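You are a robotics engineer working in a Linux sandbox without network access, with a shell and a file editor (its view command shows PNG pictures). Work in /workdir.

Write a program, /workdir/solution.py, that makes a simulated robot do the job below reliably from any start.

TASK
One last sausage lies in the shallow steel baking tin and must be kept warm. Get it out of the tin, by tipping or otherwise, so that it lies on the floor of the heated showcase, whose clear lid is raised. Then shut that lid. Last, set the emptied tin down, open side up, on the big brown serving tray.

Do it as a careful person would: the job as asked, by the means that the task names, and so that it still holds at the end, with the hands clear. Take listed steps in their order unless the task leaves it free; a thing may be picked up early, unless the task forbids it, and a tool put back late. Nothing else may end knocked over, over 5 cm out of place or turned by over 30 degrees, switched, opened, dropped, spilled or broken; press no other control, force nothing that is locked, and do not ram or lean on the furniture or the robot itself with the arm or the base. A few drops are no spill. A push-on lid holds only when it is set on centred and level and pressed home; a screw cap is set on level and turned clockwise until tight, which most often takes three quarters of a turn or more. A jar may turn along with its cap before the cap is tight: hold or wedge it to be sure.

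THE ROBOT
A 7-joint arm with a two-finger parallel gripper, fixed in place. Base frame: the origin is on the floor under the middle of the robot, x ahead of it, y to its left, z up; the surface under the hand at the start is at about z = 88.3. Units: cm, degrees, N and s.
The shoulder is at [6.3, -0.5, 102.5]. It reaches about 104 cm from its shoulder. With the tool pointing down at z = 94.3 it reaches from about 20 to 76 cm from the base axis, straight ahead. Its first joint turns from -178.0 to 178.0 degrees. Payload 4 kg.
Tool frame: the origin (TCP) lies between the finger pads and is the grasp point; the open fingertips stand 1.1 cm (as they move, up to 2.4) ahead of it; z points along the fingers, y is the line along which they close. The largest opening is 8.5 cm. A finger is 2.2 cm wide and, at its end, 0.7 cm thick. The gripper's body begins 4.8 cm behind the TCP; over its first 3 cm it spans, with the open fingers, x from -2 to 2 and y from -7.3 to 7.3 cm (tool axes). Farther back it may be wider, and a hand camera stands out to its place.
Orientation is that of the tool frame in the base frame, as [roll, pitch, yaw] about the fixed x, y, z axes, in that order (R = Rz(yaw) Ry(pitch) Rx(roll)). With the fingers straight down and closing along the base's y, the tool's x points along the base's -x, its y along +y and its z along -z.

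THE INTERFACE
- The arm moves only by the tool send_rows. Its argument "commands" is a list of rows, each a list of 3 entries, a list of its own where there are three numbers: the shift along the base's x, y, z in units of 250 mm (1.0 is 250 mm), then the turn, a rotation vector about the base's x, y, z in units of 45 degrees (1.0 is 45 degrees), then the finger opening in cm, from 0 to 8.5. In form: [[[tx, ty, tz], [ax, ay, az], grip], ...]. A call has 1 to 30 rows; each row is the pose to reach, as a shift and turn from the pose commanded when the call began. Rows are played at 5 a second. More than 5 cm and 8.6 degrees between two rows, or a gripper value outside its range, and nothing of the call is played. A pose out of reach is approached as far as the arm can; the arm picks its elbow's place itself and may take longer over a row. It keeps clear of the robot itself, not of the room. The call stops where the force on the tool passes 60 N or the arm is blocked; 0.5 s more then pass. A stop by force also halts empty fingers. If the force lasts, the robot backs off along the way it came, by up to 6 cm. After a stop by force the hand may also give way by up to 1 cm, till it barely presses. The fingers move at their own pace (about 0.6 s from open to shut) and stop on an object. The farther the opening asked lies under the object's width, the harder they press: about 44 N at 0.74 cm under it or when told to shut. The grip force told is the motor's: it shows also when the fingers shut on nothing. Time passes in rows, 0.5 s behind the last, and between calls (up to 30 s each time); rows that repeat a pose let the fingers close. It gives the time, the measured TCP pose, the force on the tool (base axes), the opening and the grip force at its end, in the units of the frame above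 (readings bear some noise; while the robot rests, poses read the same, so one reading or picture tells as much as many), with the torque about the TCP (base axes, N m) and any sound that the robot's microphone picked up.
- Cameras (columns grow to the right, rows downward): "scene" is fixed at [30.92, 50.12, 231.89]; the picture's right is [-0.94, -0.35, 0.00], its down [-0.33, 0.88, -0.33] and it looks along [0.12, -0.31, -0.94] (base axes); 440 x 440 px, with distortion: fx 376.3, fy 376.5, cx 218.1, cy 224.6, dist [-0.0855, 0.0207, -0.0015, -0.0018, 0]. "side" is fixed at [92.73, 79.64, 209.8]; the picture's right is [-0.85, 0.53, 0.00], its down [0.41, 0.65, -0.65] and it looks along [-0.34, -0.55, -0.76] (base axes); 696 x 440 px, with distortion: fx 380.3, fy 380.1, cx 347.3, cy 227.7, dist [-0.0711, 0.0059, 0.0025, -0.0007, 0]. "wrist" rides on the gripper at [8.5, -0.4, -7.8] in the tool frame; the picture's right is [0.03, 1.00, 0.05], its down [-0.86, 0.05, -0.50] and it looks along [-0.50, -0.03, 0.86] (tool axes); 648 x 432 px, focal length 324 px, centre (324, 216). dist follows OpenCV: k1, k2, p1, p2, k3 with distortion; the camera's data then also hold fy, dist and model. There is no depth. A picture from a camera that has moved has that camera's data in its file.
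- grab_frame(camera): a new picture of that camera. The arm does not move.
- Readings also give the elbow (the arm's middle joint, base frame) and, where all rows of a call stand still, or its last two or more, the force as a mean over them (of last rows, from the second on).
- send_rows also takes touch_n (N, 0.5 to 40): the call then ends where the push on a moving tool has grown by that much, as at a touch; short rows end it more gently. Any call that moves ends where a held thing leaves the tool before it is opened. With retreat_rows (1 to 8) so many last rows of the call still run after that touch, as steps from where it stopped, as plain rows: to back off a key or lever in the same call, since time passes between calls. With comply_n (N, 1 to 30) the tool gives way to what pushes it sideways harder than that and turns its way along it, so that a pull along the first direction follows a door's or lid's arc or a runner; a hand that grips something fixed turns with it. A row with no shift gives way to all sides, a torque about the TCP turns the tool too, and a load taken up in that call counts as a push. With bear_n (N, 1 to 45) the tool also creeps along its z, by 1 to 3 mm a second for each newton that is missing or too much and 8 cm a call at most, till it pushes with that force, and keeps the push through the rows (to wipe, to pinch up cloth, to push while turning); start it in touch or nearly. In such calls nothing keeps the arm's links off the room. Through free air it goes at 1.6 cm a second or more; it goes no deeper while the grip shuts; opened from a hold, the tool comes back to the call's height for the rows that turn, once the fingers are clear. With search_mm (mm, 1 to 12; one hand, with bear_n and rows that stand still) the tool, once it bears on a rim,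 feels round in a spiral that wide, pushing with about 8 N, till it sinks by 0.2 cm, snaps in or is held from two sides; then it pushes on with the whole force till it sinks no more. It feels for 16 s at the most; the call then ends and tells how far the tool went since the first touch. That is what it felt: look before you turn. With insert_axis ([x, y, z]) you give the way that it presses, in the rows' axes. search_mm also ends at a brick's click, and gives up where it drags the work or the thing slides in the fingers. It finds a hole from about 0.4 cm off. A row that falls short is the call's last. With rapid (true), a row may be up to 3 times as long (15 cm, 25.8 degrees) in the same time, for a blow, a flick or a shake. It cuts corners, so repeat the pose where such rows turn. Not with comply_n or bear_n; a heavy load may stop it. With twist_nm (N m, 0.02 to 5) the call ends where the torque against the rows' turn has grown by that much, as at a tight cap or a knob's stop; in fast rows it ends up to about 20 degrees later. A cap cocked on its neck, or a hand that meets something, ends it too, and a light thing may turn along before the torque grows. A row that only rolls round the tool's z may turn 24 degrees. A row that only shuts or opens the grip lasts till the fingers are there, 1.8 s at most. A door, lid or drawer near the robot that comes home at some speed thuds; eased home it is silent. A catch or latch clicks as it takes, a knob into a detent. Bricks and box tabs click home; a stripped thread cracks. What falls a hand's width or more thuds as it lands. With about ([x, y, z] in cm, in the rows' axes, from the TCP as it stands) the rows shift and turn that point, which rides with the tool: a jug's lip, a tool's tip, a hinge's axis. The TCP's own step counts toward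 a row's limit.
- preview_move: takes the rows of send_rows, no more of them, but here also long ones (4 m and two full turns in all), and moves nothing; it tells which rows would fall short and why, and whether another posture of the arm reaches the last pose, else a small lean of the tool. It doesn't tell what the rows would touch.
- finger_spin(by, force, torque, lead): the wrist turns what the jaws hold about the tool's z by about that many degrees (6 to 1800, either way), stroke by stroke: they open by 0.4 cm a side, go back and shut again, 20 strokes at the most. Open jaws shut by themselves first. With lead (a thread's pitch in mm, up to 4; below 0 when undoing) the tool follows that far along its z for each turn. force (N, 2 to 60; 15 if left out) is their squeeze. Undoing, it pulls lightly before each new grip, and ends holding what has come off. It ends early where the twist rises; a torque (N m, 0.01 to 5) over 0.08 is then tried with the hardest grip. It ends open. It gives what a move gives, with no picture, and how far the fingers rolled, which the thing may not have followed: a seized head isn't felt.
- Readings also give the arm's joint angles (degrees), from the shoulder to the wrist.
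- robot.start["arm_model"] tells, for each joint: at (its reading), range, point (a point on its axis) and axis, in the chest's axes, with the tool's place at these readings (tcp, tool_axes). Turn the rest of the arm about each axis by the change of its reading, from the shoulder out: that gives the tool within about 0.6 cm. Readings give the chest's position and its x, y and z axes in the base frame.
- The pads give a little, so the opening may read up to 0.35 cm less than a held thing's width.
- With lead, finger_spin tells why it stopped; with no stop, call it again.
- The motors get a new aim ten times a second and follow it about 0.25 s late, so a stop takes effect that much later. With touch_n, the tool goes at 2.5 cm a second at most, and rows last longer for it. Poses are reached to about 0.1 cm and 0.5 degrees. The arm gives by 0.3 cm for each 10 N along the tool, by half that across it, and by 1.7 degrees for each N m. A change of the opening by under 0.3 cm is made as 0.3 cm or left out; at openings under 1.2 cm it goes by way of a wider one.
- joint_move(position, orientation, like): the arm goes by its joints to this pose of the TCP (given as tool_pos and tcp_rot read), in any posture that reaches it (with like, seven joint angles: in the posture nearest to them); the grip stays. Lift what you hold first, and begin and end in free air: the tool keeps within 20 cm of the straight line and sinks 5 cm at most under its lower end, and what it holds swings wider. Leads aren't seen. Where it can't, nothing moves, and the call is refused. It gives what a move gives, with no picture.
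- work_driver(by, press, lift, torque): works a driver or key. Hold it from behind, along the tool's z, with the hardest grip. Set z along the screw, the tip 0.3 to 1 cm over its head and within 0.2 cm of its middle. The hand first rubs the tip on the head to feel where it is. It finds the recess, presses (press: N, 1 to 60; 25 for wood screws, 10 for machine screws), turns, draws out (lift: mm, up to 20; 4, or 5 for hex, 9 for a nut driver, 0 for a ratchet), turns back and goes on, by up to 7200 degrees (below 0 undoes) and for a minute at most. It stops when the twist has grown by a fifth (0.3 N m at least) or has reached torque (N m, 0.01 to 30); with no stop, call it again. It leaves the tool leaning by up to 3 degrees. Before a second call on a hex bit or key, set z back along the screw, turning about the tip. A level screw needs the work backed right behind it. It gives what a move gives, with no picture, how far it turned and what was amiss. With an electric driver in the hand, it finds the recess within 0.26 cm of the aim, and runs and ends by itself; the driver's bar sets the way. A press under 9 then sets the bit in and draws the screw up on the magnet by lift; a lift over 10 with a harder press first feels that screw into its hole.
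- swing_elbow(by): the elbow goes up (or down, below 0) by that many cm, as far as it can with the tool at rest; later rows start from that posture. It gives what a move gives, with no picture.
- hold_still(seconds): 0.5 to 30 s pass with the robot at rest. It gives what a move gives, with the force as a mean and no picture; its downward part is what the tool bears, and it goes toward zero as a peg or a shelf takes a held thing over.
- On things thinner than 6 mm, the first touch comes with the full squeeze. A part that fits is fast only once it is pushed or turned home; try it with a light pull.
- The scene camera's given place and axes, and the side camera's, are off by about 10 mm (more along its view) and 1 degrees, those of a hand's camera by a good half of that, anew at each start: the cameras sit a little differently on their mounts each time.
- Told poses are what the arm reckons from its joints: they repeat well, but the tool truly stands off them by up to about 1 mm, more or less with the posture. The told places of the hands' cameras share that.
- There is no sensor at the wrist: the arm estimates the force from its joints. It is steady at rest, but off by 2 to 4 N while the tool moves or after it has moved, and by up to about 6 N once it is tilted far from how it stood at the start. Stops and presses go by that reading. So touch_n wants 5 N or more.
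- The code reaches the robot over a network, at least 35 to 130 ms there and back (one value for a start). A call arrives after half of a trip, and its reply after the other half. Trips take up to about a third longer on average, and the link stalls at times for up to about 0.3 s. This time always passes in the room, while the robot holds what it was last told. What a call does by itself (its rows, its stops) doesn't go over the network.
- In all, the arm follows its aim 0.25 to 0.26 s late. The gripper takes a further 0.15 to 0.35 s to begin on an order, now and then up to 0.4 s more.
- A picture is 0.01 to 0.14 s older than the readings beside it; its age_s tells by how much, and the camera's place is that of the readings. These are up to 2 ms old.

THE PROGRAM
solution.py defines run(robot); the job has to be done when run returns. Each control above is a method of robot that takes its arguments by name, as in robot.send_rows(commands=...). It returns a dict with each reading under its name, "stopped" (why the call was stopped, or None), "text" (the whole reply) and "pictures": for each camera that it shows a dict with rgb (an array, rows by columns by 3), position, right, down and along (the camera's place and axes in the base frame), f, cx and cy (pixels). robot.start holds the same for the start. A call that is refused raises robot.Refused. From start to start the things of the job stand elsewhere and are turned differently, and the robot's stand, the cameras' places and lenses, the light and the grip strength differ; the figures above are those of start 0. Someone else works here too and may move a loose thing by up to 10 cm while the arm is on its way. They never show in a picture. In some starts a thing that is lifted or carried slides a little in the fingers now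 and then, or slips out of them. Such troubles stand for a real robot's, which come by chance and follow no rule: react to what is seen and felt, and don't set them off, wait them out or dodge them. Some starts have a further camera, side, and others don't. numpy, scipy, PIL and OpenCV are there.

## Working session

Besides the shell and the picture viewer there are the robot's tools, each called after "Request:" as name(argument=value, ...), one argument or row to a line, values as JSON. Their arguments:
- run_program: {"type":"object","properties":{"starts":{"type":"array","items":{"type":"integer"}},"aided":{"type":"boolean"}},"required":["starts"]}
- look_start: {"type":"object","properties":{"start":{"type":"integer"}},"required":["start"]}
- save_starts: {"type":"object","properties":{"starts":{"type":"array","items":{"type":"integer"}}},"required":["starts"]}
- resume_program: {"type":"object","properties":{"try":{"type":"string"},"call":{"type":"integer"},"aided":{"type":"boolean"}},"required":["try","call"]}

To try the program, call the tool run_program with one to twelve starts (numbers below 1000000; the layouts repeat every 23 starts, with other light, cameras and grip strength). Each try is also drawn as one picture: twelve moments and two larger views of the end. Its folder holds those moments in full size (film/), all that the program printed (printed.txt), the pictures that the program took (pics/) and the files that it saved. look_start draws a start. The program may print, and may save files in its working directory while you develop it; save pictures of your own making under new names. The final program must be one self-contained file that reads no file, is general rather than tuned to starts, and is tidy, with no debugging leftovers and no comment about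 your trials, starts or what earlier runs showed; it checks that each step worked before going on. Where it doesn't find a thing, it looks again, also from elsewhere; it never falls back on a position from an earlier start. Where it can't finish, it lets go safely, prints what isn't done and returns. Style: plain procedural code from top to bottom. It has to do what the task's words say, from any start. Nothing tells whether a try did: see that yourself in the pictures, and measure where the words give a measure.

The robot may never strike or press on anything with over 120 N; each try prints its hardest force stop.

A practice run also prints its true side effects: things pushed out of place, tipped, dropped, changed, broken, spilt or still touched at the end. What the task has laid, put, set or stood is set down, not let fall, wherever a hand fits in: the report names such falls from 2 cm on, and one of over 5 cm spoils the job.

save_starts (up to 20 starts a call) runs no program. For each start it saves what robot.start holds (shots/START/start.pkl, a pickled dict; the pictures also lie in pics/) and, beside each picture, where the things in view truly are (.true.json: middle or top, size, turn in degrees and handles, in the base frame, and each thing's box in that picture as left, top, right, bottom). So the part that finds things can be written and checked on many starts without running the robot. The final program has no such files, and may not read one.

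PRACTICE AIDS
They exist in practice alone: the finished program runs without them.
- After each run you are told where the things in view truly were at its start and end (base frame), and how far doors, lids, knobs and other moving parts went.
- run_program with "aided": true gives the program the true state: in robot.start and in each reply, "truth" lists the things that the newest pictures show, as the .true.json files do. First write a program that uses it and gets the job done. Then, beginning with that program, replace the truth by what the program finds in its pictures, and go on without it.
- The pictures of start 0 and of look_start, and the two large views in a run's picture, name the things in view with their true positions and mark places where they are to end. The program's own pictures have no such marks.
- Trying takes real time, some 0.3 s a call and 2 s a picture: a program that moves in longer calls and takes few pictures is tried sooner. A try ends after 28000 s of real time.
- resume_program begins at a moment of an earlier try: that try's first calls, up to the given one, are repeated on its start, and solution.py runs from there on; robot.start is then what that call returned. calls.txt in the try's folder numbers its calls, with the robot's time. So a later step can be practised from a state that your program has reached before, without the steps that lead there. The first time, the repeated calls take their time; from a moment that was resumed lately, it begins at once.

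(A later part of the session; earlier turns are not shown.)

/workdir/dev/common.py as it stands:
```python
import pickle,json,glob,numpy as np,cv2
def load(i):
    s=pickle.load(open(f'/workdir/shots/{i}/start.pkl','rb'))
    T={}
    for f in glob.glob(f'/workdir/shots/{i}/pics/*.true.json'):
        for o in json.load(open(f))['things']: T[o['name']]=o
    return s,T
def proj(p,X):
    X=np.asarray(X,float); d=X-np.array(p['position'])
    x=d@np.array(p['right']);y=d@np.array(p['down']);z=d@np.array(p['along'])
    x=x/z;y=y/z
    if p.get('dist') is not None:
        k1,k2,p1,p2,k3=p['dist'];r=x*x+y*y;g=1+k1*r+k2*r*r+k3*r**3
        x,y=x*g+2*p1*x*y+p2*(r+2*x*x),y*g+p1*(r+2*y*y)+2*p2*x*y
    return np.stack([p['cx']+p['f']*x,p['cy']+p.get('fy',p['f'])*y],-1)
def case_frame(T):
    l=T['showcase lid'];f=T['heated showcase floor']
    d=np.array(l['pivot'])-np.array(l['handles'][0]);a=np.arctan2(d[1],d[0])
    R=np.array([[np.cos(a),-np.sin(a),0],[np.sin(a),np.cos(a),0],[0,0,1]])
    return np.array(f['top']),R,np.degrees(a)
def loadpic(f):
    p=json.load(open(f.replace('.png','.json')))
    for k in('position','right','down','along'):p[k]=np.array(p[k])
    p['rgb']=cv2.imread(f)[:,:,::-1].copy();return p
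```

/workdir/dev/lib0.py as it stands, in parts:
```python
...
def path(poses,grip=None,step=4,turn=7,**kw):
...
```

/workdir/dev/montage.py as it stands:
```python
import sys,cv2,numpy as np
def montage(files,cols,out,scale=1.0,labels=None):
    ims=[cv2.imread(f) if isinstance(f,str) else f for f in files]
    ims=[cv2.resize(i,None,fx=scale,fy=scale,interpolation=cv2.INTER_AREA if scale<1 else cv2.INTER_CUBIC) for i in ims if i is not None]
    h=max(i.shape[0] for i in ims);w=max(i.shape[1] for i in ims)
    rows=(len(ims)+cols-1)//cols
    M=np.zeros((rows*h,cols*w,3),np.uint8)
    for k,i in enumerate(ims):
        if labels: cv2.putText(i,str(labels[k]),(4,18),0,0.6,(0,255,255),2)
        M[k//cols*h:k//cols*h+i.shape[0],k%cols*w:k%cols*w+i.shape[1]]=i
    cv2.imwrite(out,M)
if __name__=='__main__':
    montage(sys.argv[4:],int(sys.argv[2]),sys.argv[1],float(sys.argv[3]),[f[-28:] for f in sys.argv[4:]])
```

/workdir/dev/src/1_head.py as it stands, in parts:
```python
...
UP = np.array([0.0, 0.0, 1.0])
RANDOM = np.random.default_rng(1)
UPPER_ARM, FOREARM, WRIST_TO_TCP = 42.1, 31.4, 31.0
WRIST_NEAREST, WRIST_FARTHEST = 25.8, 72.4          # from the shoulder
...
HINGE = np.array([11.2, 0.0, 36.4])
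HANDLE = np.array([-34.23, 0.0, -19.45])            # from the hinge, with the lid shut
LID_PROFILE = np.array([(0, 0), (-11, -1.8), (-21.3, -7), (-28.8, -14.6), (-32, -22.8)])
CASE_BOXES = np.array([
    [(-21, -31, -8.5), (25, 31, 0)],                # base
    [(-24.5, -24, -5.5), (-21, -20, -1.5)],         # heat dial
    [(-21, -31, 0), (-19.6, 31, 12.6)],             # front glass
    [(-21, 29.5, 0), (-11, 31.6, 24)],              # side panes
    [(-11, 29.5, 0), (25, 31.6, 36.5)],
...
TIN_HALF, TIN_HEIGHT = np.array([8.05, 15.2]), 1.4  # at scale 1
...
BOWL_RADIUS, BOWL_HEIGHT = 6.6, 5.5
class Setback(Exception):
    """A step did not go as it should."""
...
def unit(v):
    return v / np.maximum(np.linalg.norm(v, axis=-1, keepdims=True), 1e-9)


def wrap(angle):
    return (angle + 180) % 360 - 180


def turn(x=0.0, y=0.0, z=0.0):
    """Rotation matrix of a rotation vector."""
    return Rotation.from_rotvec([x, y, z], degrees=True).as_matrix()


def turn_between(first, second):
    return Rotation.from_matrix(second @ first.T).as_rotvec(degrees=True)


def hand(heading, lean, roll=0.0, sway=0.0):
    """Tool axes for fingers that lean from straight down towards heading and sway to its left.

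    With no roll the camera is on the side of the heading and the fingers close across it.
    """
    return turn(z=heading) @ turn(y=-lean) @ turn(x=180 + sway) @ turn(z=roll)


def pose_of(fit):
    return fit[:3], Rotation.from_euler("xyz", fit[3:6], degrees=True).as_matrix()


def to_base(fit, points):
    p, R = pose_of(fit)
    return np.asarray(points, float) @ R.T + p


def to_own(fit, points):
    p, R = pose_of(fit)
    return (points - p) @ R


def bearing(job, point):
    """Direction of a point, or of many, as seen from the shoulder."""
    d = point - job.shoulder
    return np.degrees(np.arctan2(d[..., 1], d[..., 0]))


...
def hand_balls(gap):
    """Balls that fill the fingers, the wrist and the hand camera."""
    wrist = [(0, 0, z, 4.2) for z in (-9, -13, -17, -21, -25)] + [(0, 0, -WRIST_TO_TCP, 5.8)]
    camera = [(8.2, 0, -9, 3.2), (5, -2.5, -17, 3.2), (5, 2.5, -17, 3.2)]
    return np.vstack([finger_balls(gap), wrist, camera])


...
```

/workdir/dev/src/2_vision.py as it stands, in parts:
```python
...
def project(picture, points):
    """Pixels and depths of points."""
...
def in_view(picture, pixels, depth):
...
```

View /workdir/dev/out/m.png

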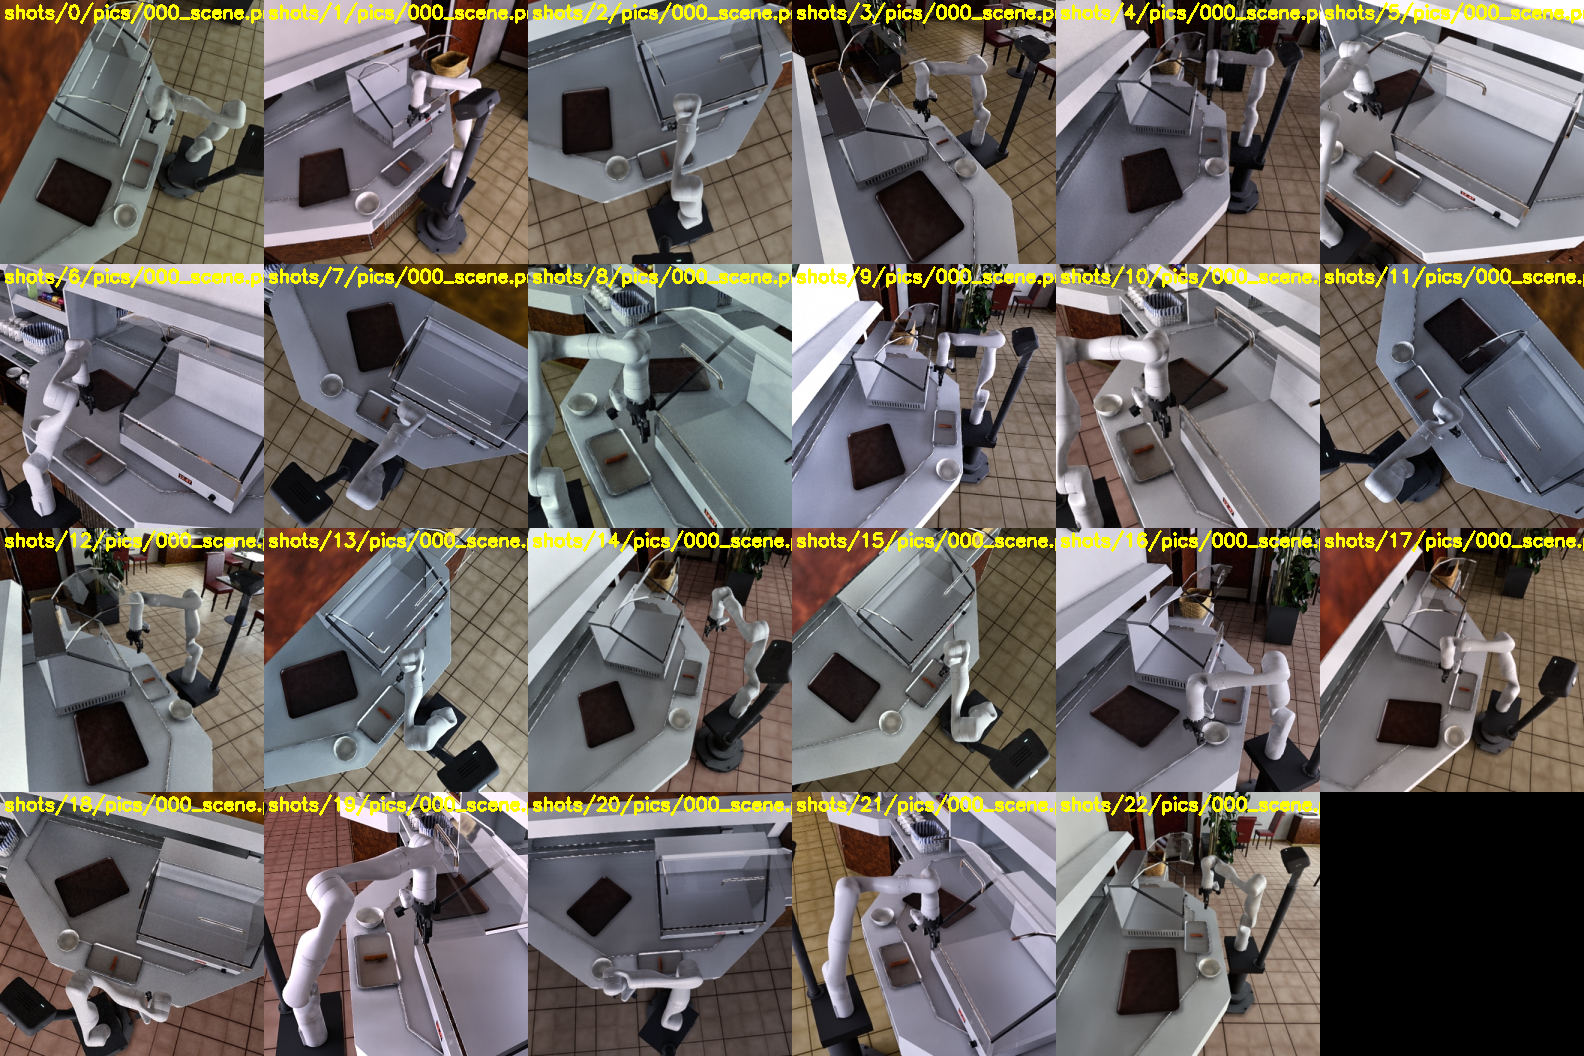

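```bash
cd /workdir && cat runs/006_start0/printed.txt | cut -c1-220; grep -n "==\|lift\|shut" runs/005_start0/printed.txt | cut -c1-200 | head -20; grep -n "pre\|^at\|^[0-9]" runs/004_start0/printed.txt | cut -c1-200 | head -20; python3 -c "import scipy,numpy,sys;print(scipy.__version__,numpy.__version__,sys.version)"
```

```text
True
== lean 20 side 0 [37.2, 20.8, 89.1] yaw -89.0 tilt 1 z [88.3, 90.0] | p [28.99 20.61 91.9 ] gap 2.20 0N F [0.0, 1.2, 0.7]
touch [37.4, 20.8, 89.1] yaw -89.0 tilt 1 z [88.3, 90.0] | p [28.98 20.61 90.96] gap 1.20 0N F [-0.3, 1.5, 0.6]
shut [37.4, 20.8, 89.1] yaw -89.0 tilt 1 z [88.3, 90.0] | p [28.98 20.63 90.99] gap 0.36 40N F [-0.6, 1.6, -0.2]
lift [37.3, 20.8, 91.4] yaw -89.0 tilt 5 z [90.0, 92.8] | p [28.97 20.59 93.96] gap 0.36 40N F [-0.3, 0.1, -5.4]
lift [37.2, 20.8, 98.5] yaw -89.0 tilt 4 z [97.1, 99.8] | p [ 28.92  20.6  100.96] gap 0.36 40N F [0.5, 1.1, -4.1]
shake [38.1, 16.2, 89.1] yaw -88.0 tilt 1 z [88.3, 90.0] | p [ 28.97  19.81 100.96] gap 0.00 34N F [-0.1, 1.4, -0.8]
down [38.2, 16.3, 89.1] yaw -88.0 tilt 1 z [88.3, 90.0] | p [29.04 20.74 91.91] gap 0.00 34N F [1.1, -3.1, 19.0]
== lean 10 side 0 [38.2, 16.3, 89.1] yaw -88.0 tilt 1 z [88.3, 90.0] | p [30.46 16.   91.92] gap 2.20 0N F [1.7, -1.3, -0.1]
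touch [38.3, 16.3, 89.1] yaw -88.0 tilt 1 z [88.3, 90.0] | p [30.42 16.04 90.93] gap 1.27 0N F [0.1, -0.5, 0.9]
shut [38.5, 16.3, 89.2] yaw -88.0 tilt 1 z [88.3, 90.0] | p [30.43 16.04 91.03] gap 0.55 43N F [-1.2, 1.3, 1.4]
lift [38.2, 16.3, 90.6] yaw -88.0 tilt 10 z [88.4, 92.8] | p [30.35 16.02 93.99] gap 0.36 40N F [-1.1, -1.1, -1.2]
lift [38.1, 16.4, 97.0] yaw -88.0 tilt 14 z [94.2, 99.9] | p [ 30.39  16.03 100.95] gap 0.36 40N F [-1.1, -0.7, -3.2]
shake [38.2, 16.3, 97.1] yaw -88.0 tilt 14 z [94.4, 99.8] | p [ 30.4   16.05 100.91] gap 0.36 40N F [-1.0, 0.0, -3.5]
down [38.5, 16.3, 89.3] yaw -88.0 tilt 1 z [88.5, 90.1] | p [30.46 16.05 91.43] gap 0.51 42N F [0.1, 1.2, 1.4]
== lean 30 side 0 [38.6, 16.3, 89.1] yaw -88.0 tilt 1 z [88.3, 90.0] | p [30.08 15.98 91.6 ] gap 2.20 0N F [-0.4, 0.4, 2.1]
touch [38.7, 16.3, 89.1] yaw -88.0 tilt 1 z [88.3, 90.0] | p [29.84 15.81 90.97] gap 1.27 0N F [-3.6, -2.2, 9.1]
shut [38.7, 16.3, 89.5] yaw -88.0 tilt 3 z [88.3, 90.7] | p [29.92 15.92 90.9 ] gap 0.40 40N F [-1.6, -2.1, 3.9]
lift [38.6, 16.2, 92.7] yaw -88.0 tilt 5 z [91.2, 94.1] | p [29.88 15.78 93.92] gap 0.40 40N F [-0.8, 0.3, -3.8]
lift [38.6, 16.3, 99.7] yaw -88.0 tilt 5 z [98.1, 101.2] | p [ 29.86  15.8  100.9 ] gap 0.40 40N F [-0.2, 0.0, -3.8]
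shake [38.6, 16.3, 99.7] yaw -88.0 tilt 5 z [98.0, 101.3] | p [ 29.91  15.85 100.9 ] gap 0.40 40N F [-0.7, -0.2, -3.6]
down [38.9, 16.3, 89.1] yaw -88.0 tilt 1 z [88.3, 90.0] | p [29.97 15.95 91.15] gap 0.40 40N F [-0.3, 0.3, -1.8]
1:== lean 0 side 0 {'centre': [37.2, 20.8, 89.1], 'yaw': -89.0, 'tilt': 1, 'foot_top_z': [88.3, 90.0]}
3:shut t30.6 [29.63 20.61 91.3 ] [179.4  -0.1  91. ] F [-0.5, 0.0, 0.6] M [-0.04, -0.15, 0.11] gap 0.65 43.5 q [ 34.  12.  -8. 122.   3.  46.  47.]  
5:lift t33.0 [29.66 20.58 99.3 ] [-179.1    0.1   90.9] F [0.9, 0.4, -5.0] M [-0.14, 0.62, 0.15] gap 0.36 39.8 q [ 32.   5.  -9. 112.   0.  64.  50.]  
11:== lean 20 side 0 {'centre': [35.8, 20.8, 89.0], 'yaw': -91.0, 'tilt': 0, 'foot_top_z': [88.3, 89.7]}
13:shut t48.6 [27.44 20.94 91.37] [159.9  -0.1  89. ] F [0.0, 0.5, -0.2] M [-0.18, 0.17, -0.1] gap 0.36 40.1 q [ 42.   6. -22. 134.  35.  37.  -3.]  
15:lift t50.8 [27.43 20.98 99.49] [160.5  -0.1  89. ] F [-0.7, 0.5, -4.1] M [-0.04, 0.3, 0.04] gap 0.51 42.0 q [ 39.  -4. -21. 124.  20.  52.  18.]  
21:== lean 40 side 0 {'centre': [36.1, 20.7, 89.0], 'yaw': -91.0, 'tilt': 0, 'foot_top_z': [88.3, 89.7]}
23:shut t69.4 [27.07 20.91 91.68] [139.8  -0.1  89.2] F [-0.1, 0.8, 2.2] M [-0.14, 0.2, -0.12] gap 0.0 35.1 q [ 59.  14. -32. 143.  68.  53. -58.]  
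25:lift t71.6 [27.11 20.79 99.61] [140.2   0.   88.8] F [0.0, 1.0, -1.4] M [-0.05, 0.09, -0.24] gap 0.0 35.1 q [ 53.  -2. -32. 134.  49.  56. -27.]  
31:== lean 0 side 35 {'centre': [35.9, 20.7, 89.0], 'yaw': -89.0, 'tilt': 0, 'foot_top_z': [88.3, 89.7]}
33:shut t92.0 [28.39 19.3  91.51] [179.4 -35.   91.8] F [-1.6, 0.4, 1.0] M [-0.13, -0.35, 0.16] gap 0.65 43.1 q [119. -34.  94. 142.   3.  22.  69.]  
35:lift t94.1 [28.4  19.23 99.49] [-178.7  -34.9   89.8] F [1.2, 0.5, -4.5] M [0.12, 0.5, 0.21] gap 0.4 39.9 q [102. -30.  72. 132.  -3.  41.  64.]  
41:== lean 25 side 25 {'centre': [36.3, 20.5, 89.0], 'yaw': -90.0, 'tilt': 0, 'foot_top_z': [88.3, 89.7]}
43:shut t113.5 [28.14 19.52 95.95] [158.1 -24.9  99.7] F [-1.3, 1.0, -0.1] M [-0.12, 0.04, -0.25] gap 0.0 35.4 q [-27. -16. -37. 145. -59.  38. 129.]  
45:lift t115.7 [ 28.09  19.48 103.99] [152.8 -22.6 101.4] F [-0.1, 0.5, -1.4] M [0.06, 0.0, -0.19] gap 0.0 35.4 q [-20. -29. -25. 135. -46.  53. 113.]  
16:pre t42.0 [ 41.99 -14.99 150.38] [-105.1    0.2  -88.8] F [2.4, -0.1, -2.6] M [-0.16, -0.18, -0.35] gap 3.0 0.0 q [ 12. -25.  33.  76. -18.  56. -62.]  
17:at t46.2 [ 49.34 -14.9  148.44] [-105.     0.   -89.1] F [-1.0, 1.1, 1.3] M [-0.19, 0.32, -0.74] gap 3.0 0.1 q [ 16. -19.  36.  78. -22.  48. -59.] stopped in row 8: the force on the tool changed b
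18:46.6 t49.2 [ 48.19 -14.96 145.16] [-106.1   -0.4  -89.2] F [0.5, -0.8, 3.0] M [0.15, 0.51, -0.43] gap 1.81 0.1 q [ 15. -22.  35.  85. -20.  45. -57.]  
20:41.6 t50.5 [ 47.39 -14.92 141.74] [-107.9    0.   -88.9] F [0.9, 0.0, 1.9] M [-0.14, 0.18, -0.52] gap 1.77 0.0 q [ 14. -24.  34.  91. -20.  43. -56.]  
22:36.6 t51.9 [ 46.86 -14.97 138.54] [-109.5    0.4  -88.8] F [0.3, 0.8, 2.5] M [0.03, 0.25, -0.38] gap 1.77 0.0 q [ 14. -25.  35.  96. -20.  41. -54.]  
24:31.6 t53.3 [ 46.5  -14.93 135.03] [-110.9   -0.2  -89.3] F [0.4, 1.5, 1.4] M [0.01, 0.11, -0.53] gap 1.81 0.1 q [ 13. -26.  34. 102. -20.  38. -53.]  
26:26.6 t54.7 [ 46.56 -14.94 131.62] [-112.3    0.2  -89. ] F [-1.1, 0.0, 3.2] M [-0.14, 0.41, -0.24] gap 1.77 0.0 q [ 14. -26.  36. 106. -21.  34. -51.]  
28:21.6 t56.1 [ 46.92 -14.93 128.21] [-113.6   -0.3  -89.1] F [-1.0, -1.0, 2.4] M [0.04, 0.41, -0.23] gap 1.77 0.1 q [ 17. -27.  38. 111. -20.  30. -49.]  
30:16.6 t57.4 [ 47.56 -14.93 124.85] [-115.3    0.1  -89.1] F [-0.9, -0.4, 2.9] M [-0.12, 0.34, -0.44] gap 1.81 0.0 q [ 20. -26.  42. 115. -22.  27. -47.]  
32:11.6 t58.8 [ 48.49 -14.95 121.51] [-116.6   -0.1  -89.1] F [2.0, -0.7, 2.2] M [-0.01, 0.49, -0.4] gap 1.81 1.1 q [ 25. -25.  46. 119. -23.  22. -44.]  
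34:6.6 t60.2 [ 49.64 -14.9  118.35] [-118.1    0.2  -89.1] F [0.8, -0.9, 3.2] M [-0.02, 0.15, -0.4] gap 1.81 0.9 q [ 32. -23.  53. 121. -25.  18. -40.]  
36:1.6 t61.5 [ 51.1  -14.83 115.31] [-119.5   -0.2  -89. ] F [1.8, 1.4, 3.7] M [-0.05, 0.21, -0.57] gap 1.84 1.4 q [ 41. -22.  61. 124. -27.  13. -37.]  
38:0.0 t62.5 [ 51.63 -14.86 114.28] [-120.2    0.1  -88.9] F [1.6, -0.7, 1.5] M [0.02, 0.29, -0.25] gap 1.81 1.2 q [ 45. -22.  65. 124. -28.  12. -36.]  
1.16.1 2.3.5 3.13.15 (main, Aug  5 2026, 12:25:43) [GCC 15.3.0]
```

```bash
cd /workdir/dev && cat > src/3_motion.py <<'E'
# ---------------------------------------------------------------- planning

def course_of(job, poses):
    """Poses as rows (position, tilt about x and y, twist) between which the wrist need not unwind."""
    p = np.array([pose[0] for pose in poses])
    M = np.array([pose[1] for pose in poses]) * [1, -1, -1]
    twist = np.degrees(np.arctan2(M[:, 1, 0] - M[:, 0, 1], M[:, 0, 0] + M[:, 1, 1]))
    twist = bearing(job, p) + wrap(twist - bearing(job, p))
    tilt = Rotation.from_matrix(M) * Rotation.from_rotvec(np.outer(-twist, UP), degrees=True)
    return np.column_stack([p, tilt.as_rotvec(degrees=True)[:, :2], twist])


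def poses_of(course):
    tilt, twist = (Rotation.from_rotvec(course[:, 3:] * axes, degrees=True) for axes in (1 - UP, UP))
    return course[:, :3], (tilt * twist).as_matrix() * [1, -1, -1]


def wrist_and_elbow(job, p, R):
    """Where the wrist and the raised elbow are for each pose, seen from the shoulder."""
    wrist = p - WRIST_TO_TCP * R[..., 2] - job.shoulder
    reach = np.linalg.norm(wrist, axis=1, keepdims=True)
    out = np.minimum((reach ** 2 + UPPER_ARM ** 2 - FOREARM ** 2) / (2 * reach), UPPER_ARM)
    across = unit(UP - wrist * wrist[:, 2:] / reach ** 2)
    return wrist, out * wrist / reach + np.sqrt(UPPER_ARM ** 2 - out ** 2) * across


def arm_slack(job, course):
    """For each row, about how many cm the arm keeps from its limits; below 0 it cannot get there."""
    p, R = poses_of(course)
    wrist, elbow = wrist_and_elbow(job, p, R)
    reach = np.linalg.norm(wrist, axis=1)
    bend = np.degrees(np.arccos(np.clip((unit(wrist - elbow) * R[..., 2]).sum(1), -1, 1)))
    twist = abs(course[:, 5] - bearing(job, p))
    ahead = (unit(p[:, :2] - job.shoulder[:2]) * wrist[:, :2]).sum(1)
    return np.min([reach - WRIST_NEAREST, WRIST_FARTHEST - reach, (113 - bend) / 3, (155 - twist) / 5,
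                   ahead - 3], axis=0)


def from_segment(points, a, b):
    share = np.clip((points - a) @ (b - a) / ((b - a) @ (b - a)), 0, 1)
    return np.linalg.norm(points - a - share[..., None] * (b - a), axis=-1)


def from_cylinder(points, middle, radius, top):
    outside = np.linalg.norm(points[..., :2] - middle[:2], axis=-1) - radius
    return np.maximum(outside, points[..., 2] - top)


def clearance(job, course, balls, lid=None):
    """For each row, how near the balls (in tool axes) and the forearm come to anything."""
    p, R = poses_of(course)
    wrist, elbow = wrist_and_elbow(job, p, R)
    forearm = job.shoulder + np.linspace(wrist, elbow, 5, axis=1)[:, 1:]
    points = np.concatenate([balls[:, :3] @ R.transpose(0, 2, 1) + p[:, None], forearm], axis=1)
    own = to_own(job.case, points)
    gaps = [points[..., 2] - job.counter, from_cylinder(points, job.shoulder, 7, job.shoulder[2] + 6)]
    if job.bowl is not None:
        gaps.append(from_cylinder(points, job.bowl, BOWL_RADIUS, job.counter + BOWL_HEIGHT))
    for low, high in CASE_BOXES:
        beyond = own - np.clip(own, low, high)
        gaps.append(np.sqrt(np.einsum("ijk,ijk->ij", beyond, beyond)))
    angle = np.radians(np.reshape(job.lid if lid is None else lid, (-1, 1)))
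    x, y, z = np.moveaxis(own - HINGE, -1, 0)
    section = np.stack([x * np.cos(angle) - z * np.sin(angle), x * np.sin(angle) + z * np.cos(angle)], -1)
    sheets = [(a, b, 30.5) for a, b in zip(LID_PROFILE, LID_PROFILE[1:])] + [(HANDLE[::2], LID_PROFILE[-1], 8.5)]
    gaps += [np.hypot(from_segment(section, a, b), np.maximum(abs(y) - half, 0)) - 0.5 for a, b, half in sheets]
    return (np.min(gaps, axis=0) - np.r_[balls[:, 3], 4.5, 4.5, 5, 6]).min(1)


def way_to(job, goal, balls, shunned=None):
    """A smooth course to the goal that keeps the balls clear of things and the arm within its limits.

    Where it can, it also keeps the balls named shunned from passing over the bowl.
    """
    ends = course_of(job, [(job.p, job.R), goal])
    t = np.linspace(0, 1, 25)[:, None]
    line = ends[0] + t * (ends[1] - ends[0])
    bulges = np.array([4, 6, 4]) * t ** [1, 2, 3] * (1 - t) ** [3, 2, 1]
    easing = 30 * np.hstack([t, 1 - t]) ** 2 - 0.1
    least_gap = (clearance(job, ends, balls) + easing).min(1)
    least_slack = (arm_slack(job, ends) + easing).min(1)

    def lack(course, gap, slack):
        rows = course.reshape(-1, 6)
        return (np.maximum(0, np.minimum(least_gap, gap) - clearance(job, rows, balls).reshape(-1, len(t)))
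                + np.maximum(0, np.minimum(least_slack, slack) - arm_slack(job, rows).reshape(-1, len(t))))

    def cost(shapes):
        course = line + bulges @ shapes
        steps = np.diff(course, axis=1) / [1, 1, 1, 2, 2, 2]
        total = np.sqrt(len(t) * (steps ** 2).sum((1, 2))) + 4 * (lack(course, 3.5, 1.5) ** 2).sum(1)
        if shunned is not None and job.bowl is not None:
            p, R = poses_of(course.reshape(-1, 6))
            apart = np.linalg.norm((shunned[:, :3] @ R.transpose(0, 2, 1) + p[:, None] - job.bowl)[..., :2], axis=-1)
            total += 0.7 * np.maximum(0, BOWL_RADIUS + 2 - apart.min(1)).reshape(-1, len(t)).sum(1)
        return total

    if lack(line, 3, 1).max() == 0 and shunned is None:
        return line
    for spread in (6, 12, 20):
        shapes = np.zeros((1, 3, 6))
        for _ in range(14):
            noise = spread * RANDOM.normal(size=(70, 3, 6)) * [1, 1, 1, 2, 2, 2]
            shapes = np.vstack([shapes, [shapes.mean(0)], shapes.mean(0) + noise])
            shapes, spread = shapes[np.argsort(cost(shapes))[:10]], 0.83 * spread
        course = line + bulges @ shapes[0]
        if lack(course, 2, 0.5).max() < 0.5:
            return course
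    raise Setback("found no free way")


def roomiest(job, options, balls, least, lid=None):
    """Of options, each with poses and a drawback, the best one whose poses all keep least cm clear."""
    course = course_of(job, [pose for option in options for pose in option.poses])
    if lid is not None:
        lid = np.tile(lid, len(options))
    gap = clearance(job, course, balls, lid).reshape(len(options), -1)
    slack = arm_slack(job, course).reshape(len(options), -1)
    merit = (np.minimum(gap, least + 3).mean(1) + np.minimum(gap, least + 3).min(1)
             + np.minimum(slack, 3).min(1) - [option.drawback for option in options]
             + RANDOM.normal(size=len(options)) * 0.3 * job.setbacks)
    possible = np.flatnonzero((gap.min(1) > least) & (slack.min(1) > 0))
    return options[possible[merit[possible].argmax()]] if len(possible) else None


# ---------------------------------------------------------------- moving

def note(job, reply):
    job.p = np.array(reply["tool_pos"], float)
    job.R = Rotation.from_euler("xyz", reply["tcp_rot"], degrees=True).as_matrix()
    job.gap, job.squeeze, job.joints = reply["finger_gap"], reply["grasp_force"], reply["joint angles"]
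    return reply.get("stopped")


def follow(job, course, step, **options):
    """Play a course in rows of at most step cm. Tells why it stopped early, or None."""
    lengths = np.linalg.norm(np.diff(course, axis=0).reshape(-1, 2, 3), axis=2) / [step, min(7, 3 * step)]
    along = np.r_[0, np.cumsum(lengths.max(1) + 1e-6)]
    marks = np.linspace(0, along[-1], int(along[-1]) + 2)[1:]
    rows = list(zip(*poses_of(np.column_stack([np.interp(marks, along, column) for column in course.T]))))
    for start in range(0, len(rows), 30):
        commands = [[((p - job.p) / 25).tolist(), (turn_between(job.R, R) / 45).tolist(), float(job.opening)]
                    for p, R in rows[start:start + 30]]
        stopped = note(job, job.robot.send_rows(commands=commands, **options))
        p, R = rows[start:start + 30][-1]
        if stopped:
            return stopped
        if np.linalg.norm(p - job.p) > 0.9 or np.linalg.norm(turn_between(job.R, R)) > 4:
            return "the arm fell short"
    return None


def move(job, *poses, step=3.0):
    """Go straight through the poses."""
    if stopped := follow(job, course_of(job, [(job.p, job.R), *poses]), step):
        raise Setback(stopped)


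def travel(job, goal, load=np.zeros((0, 4)), step=4.0):
    """Go to the goal by a free way; load is what the hand holds, as balls."""
    balls = np.vstack([hand_balls(max(job.gap, job.opening)), load])
    if stopped := follow(job, way_to(job, goal, balls, load if len(load) else None), step):
        raise Setback(stopped)


def feel(job, shift, force=6, step=0.3):
    """Shift the tool until it touches something. Tells whether it did."""
    course = course_of(job, [(job.p, job.R), (job.p + shift, job.R)])
    return bool(follow(job, course, step, touch_n=force))


def set_fingers(job, opening, rows=2):
    job.opening = opening
    note(job, job.robot.send_rows(commands=[[[0, 0, 0], [0, 0, 0], float(opening)]] * rows))


def raised(pose, height):
    return pose[0] + height * UP, pose[1]


def backed(pose, distance):
    return pose[0] - distance * pose[1][:, 2], pose[1]


E
cat > p1.py <<'E'
import time
exec(open('src/1_head.py').read()+open('src/3_motion.py').read())
from common import *
np.set_printoptions(precision=1,suppress=True,linewidth=200)
def mkjob(i):
    s,T=load(i);o,C,a=case_frame(T)
    job=SimpleNamespace(case=np.array([*o,0,0,a,1]),counter=o[2]-8.5,shoulder=np.array([6,0,102.5]),bowl=None,lid=0,setbacks=0)
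    t=T['baking tray'];y=T['serving tray']
    job.tin=np.array([*t['centre'][:2],job.counter,0,0,t['yaw']+90,t['size'][0]/30.7])
    job.tray=np.array([*y['centre'][:2],job.counter,0,0,y['yaw']+90,y['size'][0]/40.3])
    return job,T
def pinch(tin,side,lean,roll,sway,along=0):
    p,R=pose_of(tin);R=R@turn(z=side);H=R@hand(0,lean,roll,sway)
    return p+R@[0.55-TIN_HALF[0]*tin[6],along,.45+1.1*abs(np.sin(np.radians(sway)))]-2.4*H[:,2],H
if __name__=='__main__':
  for i in range(23):
    job,T=mkjob(i);l='%d '%i
    res=[]
    for side,sway,roll in product((0,180),range(-40,41,10),(90,-90)):
        if sway*roll<0:continue
        pk=[lean for lean in(20,12,5) if (lambda c:(arm_slack(job,c)[0]>0)and clearance(job,c,hand_balls(2))[1]>1)(course_of(job,[pinch(job.tin,side,lean,roll,sway),raised(pinch(job.tin,side,lean,roll,sway),2)]))]
        P=[pinch(job.tray+[0,0,.7,0,0,f+d,0],side,24,roll,sway) for f in(0,180) for d in(0,-10,10)]
        c=course_of(job,P);sl=np.where(clearance(job,c+[0,0,2,0,0,0],hand_balls(2))>1,arm_slack(job,c),-99)
        if pk: res.append((round(sl.max(),1),side,sway,roll,pk[0]))
    ok=sorted([r for r in res if r[0]>0],key=lambda r:abs(r[2])+(20-r[4]))
    print(i,len(ok),[tuple(map(float,r)) for r in (ok[:4] or sorted(res)[-2:])])
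  print(hand(0,0,90,30))
E
python3 p1.py
```

```text
0 10 [(3.0, 0.0, 0.0, 90.0, 20.0), (3.0, 0.0, 0.0, -90.0, 20.0), (4.9, 0.0, -10.0, -90.0, 20.0), (3.0, 180.0, 0.0, 90.0, 5.0)]
1 15 [(6.8, 0.0, 0.0, 90.0, 20.0), (6.8, 0.0, 0.0, -90.0, 20.0), (7.5, 0.0, -10.0, -90.0, 20.0), (6.0, 180.0, 10.0, 90.0, 20.0)]
2 9 [(3.7, 0.0, 0.0, 90.0, 12.0), (3.7, 0.0, 0.0, -90.0, 12.0), (3.7, 180.0, 0.0, 90.0, 5.0), (4.6, 0.0, -10.0, -90.0, 12.0)]
3 10 [(10.4, 0.0, 0.0, 90.0, 5.0), (13.3, 0.0, 0.0, -90.0, 5.0), (10.9, 0.0, 10.0, 90.0, 12.0), (11.4, 0.0, -10.0, -90.0, 5.0)]
4 13 [(9.5, 0.0, 0.0, 90.0, 12.0), (9.5, 0.0, 0.0, -90.0, 12.0), (8.8, 0.0, -10.0, -90.0, 20.0), (10.1, 180.0, 10.0, 90.0, 20.0)]
5 6 [(1.8, 0.0, 0.0, 90.0, 12.0), (1.8, 0.0, 0.0, -90.0, 12.0), (5.6, 0.0, -10.0, -90.0, 5.0), (6.2, 0.0, -20.0, -90.0, 5.0)]
6 12 [(8.2, 180.0, 10.0, 90.0, 20.0), (7.7, 0.0, 0.0, 90.0, 5.0), (8.5, 0.0, 0.0, -90.0, 5.0), (8.7, 180.0, 20.0, 90.0, 20.0)]
7 1 [(0.4, 0.0, 40.0, 90.0, 5.0)]
8 8 [(1.5, 0.0, 0.0, 90.0, 5.0), (1.5, 0.0, 0.0, -90.0, 5.0), (3.7, 0.0, -10.0, -90.0, 12.0), (5.6, 0.0, -20.0, -90.0, 20.0)]
9 16 [(6.5, 0.0, 0.0, 90.0, 20.0), (6.5, 0.0, 0.0, -90.0, 20.0), (6.5, 180.0, 0.0, 90.0, 20.0), (6.5, 180.0, 0.0, -90.0, 20.0)]
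10 10 [(8.0, 0.0, 0.0, 90.0, 12.0), (8.0, 0.0, 0.0, -90.0, 12.0), (5.5, 0.0, -10.0, -90.0, 20.0), (9.6, 180.0, 10.0, 90.0, 12.0)]
11 13 [(5.4, 0.0, 0.0, 90.0, 20.0), (5.4, 0.0, 0.0, -90.0, 20.0), (5.4, 180.0, 0.0, 90.0, 20.0), (5.4, 180.0, 0.0, -90.0, 20.0)]
12 11 [(8.6, 0.0, 0.0, 90.0, 12.0), (8.6, 0.0, 0.0, -90.0, 12.0), (6.2, 0.0, -10.0, -90.0, 12.0), (9.7, 0.0, 10.0, 90.0, 12.0)]
13 10 [(2.5, 0.0, 0.0, 90.0, 20.0), (4.8, 0.0, 0.0, -90.0, 20.0), (2.5, 180.0, 0.0, 90.0, 20.0), (4.8, 180.0, 0.0, -90.0, 20.0)]
14 10 [(1.9, 0.0, 0.0, 90.0, 20.0), (1.9, 0.0, 0.0, -90.0, 20.0), (2.8, 0.0, -10.0, -90.0, 20.0), (0.3, 0.0, 10.0, 90.0, 20.0)]
15 3 [(1.8, 0.0, -20.0, -90.0, 20.0), (2.3, 0.0, -30.0, -90.0, 20.0), (2.8, 0.0, -40.0, -90.0, 20.0)]
16 5 [(1.2, 0.0, 0.0, 90.0, 20.0), (0.5, 0.0, 0.0, -90.0, 20.0), (1.0, 0.0, -10.0, -90.0, 12.0), (1.4, 0.0, -20.0, -90.0, 5.0)]
17 12 [(6.6, 180.0, 0.0, 90.0, 20.0), (6.6, 0.0, 0.0, 90.0, 12.0), (1.1, 180.0, 10.0, 90.0, 20.0), (1.1, 0.0, 10.0, 90.0, 12.0)]
18 10 [(0.3, 0.0, 0.0, 90.0, 20.0), (0.3, 0.0, 0.0, -90.0, 20.0), (0.3, 180.0, 0.0, 90.0, 20.0), (1.3, 0.0, -10.0, -90.0, 20.0)]
19 2 [(0.4, 180.0, 30.0, 90.0, 20.0), (3.3, 180.0, 40.0, 90.0, 20.0)]
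20 13 [(3.0, 0.0, 0.0, 90.0, 12.0), (3.0, 0.0, 0.0, -90.0, 12.0), (3.0, 180.0, 0.0, 90.0, 5.0), (3.0, 180.0, 0.0, -90.0, 5.0)]
21 18 [(8.4, 0.0, 0.0, 90.0, 12.0), (8.4, 0.0, 0.0, -90.0, 12.0), (9.0, 180.0, 10.0, 90.0, 20.0), (8.4, 180.0, 0.0, 90.0, 5.0)]
22 10 [(9.2, 0.0, 0.0, 90.0, 12.0), (12.7, 0.0, 0.0, -90.0, 12.0), (10.2, 0.0, -10.0, -90.0, 20.0), (9.7, 0.0, 10.0, 90.0, 12.0)]
[[ 0.  -1.   0. ]
 [-0.9 -0.   0.5]
 [-0.5 -0.  -0.9]]
```

```bash
cd /workdir/dev && sed -i 's/        if sway\*roll<0:continue//' p1.py && python3 p1.py | grep -E "^(5|6|7|8|15|16|18|19) "
```

```text
5 10 [(1.8, 0.0, 0.0, 90.0, 12.0), (1.8, 0.0, 0.0, -90.0, 12.0), (5.6, 0.0, -10.0, 90.0, 5.0), (5.6, 0.0, -10.0, -90.0, 5.0)]
6 20 [(8.2, 180.0, 10.0, 90.0, 20.0), (7.7, 0.0, 0.0, 90.0, 5.0), (8.5, 0.0, 0.0, -90.0, 5.0), (8.7, 180.0, 20.0, 90.0, 20.0)]
7 5 [(1.3, 0.0, 10.0, -90.0, 5.0), (6.9, 0.0, 20.0, -90.0, 5.0), (12.2, 0.0, 30.0, -90.0, 5.0), (0.4, 0.0, 40.0, 90.0, 5.0)]
8 12 [(1.5, 0.0, 0.0, 90.0, 5.0), (1.5, 0.0, 0.0, -90.0, 5.0), (3.7, 0.0, -10.0, 90.0, 12.0), (3.7, 0.0, -10.0, -90.0, 12.0)]
15 6 [(3.8, 0.0, -20.0, 90.0, 20.0), (1.8, 0.0, -20.0, -90.0, 20.0), (8.4, 0.0, -30.0, 90.0, 20.0), (2.3, 0.0, -30.0, -90.0, 20.0)]
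16 11 [(1.2, 0.0, 0.0, 90.0, 20.0), (0.5, 0.0, 0.0, -90.0, 20.0), (6.5, 0.0, -10.0, 90.0, 12.0), (1.0, 0.0, -10.0, -90.0, 12.0)]
18 15 [(0.3, 0.0, 0.0, 90.0, 20.0), (0.3, 0.0, 0.0, -90.0, 20.0), (0.3, 180.0, 0.0, 90.0, 20.0), (1.3, 0.0, -10.0, 90.0, 20.0)]
19 4 [(0.4, 180.0, 30.0, 90.0, 20.0), (0.4, 180.0, 30.0, -90.0, 12.0), (3.3, 180.0, 40.0, 90.0, 20.0), (3.3, 180.0, 40.0, -90.0, 20.0)]
```

```bash
cd /workdir/dev && cat > t4.py <<'E'
import sys,pickle,glob,time
exec(open('src/1_head.py').read()+open('src/2_vision.py').read())
from common import case_frame
np.set_printoptions(precision=2,suppress=True,linewidth=200)
for f in sorted(glob.glob('/workdir/runs/00[78]*/data.pkl')):
    D,T,P=pickle.load(open(f,'rb'));l=f[-16:-9]
    for k in('pano45','tin0'):
        p=D[k];g=cv2.blur(p['rgb'].astype(np.float32)[...,1],(7,7));ref=np.percentile(g,85)
        for n in('baking tray','serving tray'):
            t=T[n];X=to_base(np.array([*t['centre'],0,0,t['yaw']+90,1]),[(x,y,0) for x in(-5,5) for y in(-11,-4,4,11)])
            px,d=project(p,X);s=in_view(p,px,d);v=g[px[s,1].astype(int),px[s,0].astype(int)]/ref
            if len(v):l+=' %s %s %.2f-%.2f'%(k,n[:4],v.min(),v.max())
    print(l)
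E
python3 t4.py; python3 - <<'E'
import pickle,glob,sys
sys.path.insert(0,'/workdir/dev')
from montage import montage
ims=[]
for f in sorted(glob.glob('/workdir/runs/00[78]*/data.pkl'))[:4]:
    D,T,P=pickle.load(open(f,'rb'))
    ims+=[D[k]['rgb'] for k in('pano45','tin0','lid1')]
import cv2,numpy as np
cv2.imwrite('/workdir/dev/out/m.png',cv2.resize(np.vstack([np.hstack(ims[i:i+3]) for i in range(0,12,3)]),None,fx=.7,fy=.7)[...,::-1])
E
```

```text
start24 pano45 baki 0.09-0.67 pano45 serv 0.10-0.15 tin0 baki 0.50-0.77
start39 pano45 baki 0.07-0.58 pano45 serv 0.11-0.20 tin0 baki 0.48-0.63
start42 pano45 baki 0.44-0.66 pano45 serv 0.11-0.16 tin0 baki 0.54-0.86
start26 pano45 baki 0.10-0.51 pano45 serv 0.11-0.15 tin0 baki 0.54-0.73
start28 pano45 baki 0.01-0.53 pano45 serv 0.10-0.15 tin0 baki 0.51-0.69
start37 pano45 baki 0.09-0.50 pano45 serv 0.10-0.13 tin0 baki 0.57-0.67
start43 pano45 baki 0.37-0.56 pano45 serv 0.09-0.14 tin0 baki 0.52-0.75
start44 pano45 baki 0.32-0.54 pano45 serv 0.13-0.18 tin0 baki 0.50-0.63
start45 pano45 baki 0.14-0.51 pano45 serv 0.11-0.16 tin0 baki 0.53-0.63
```

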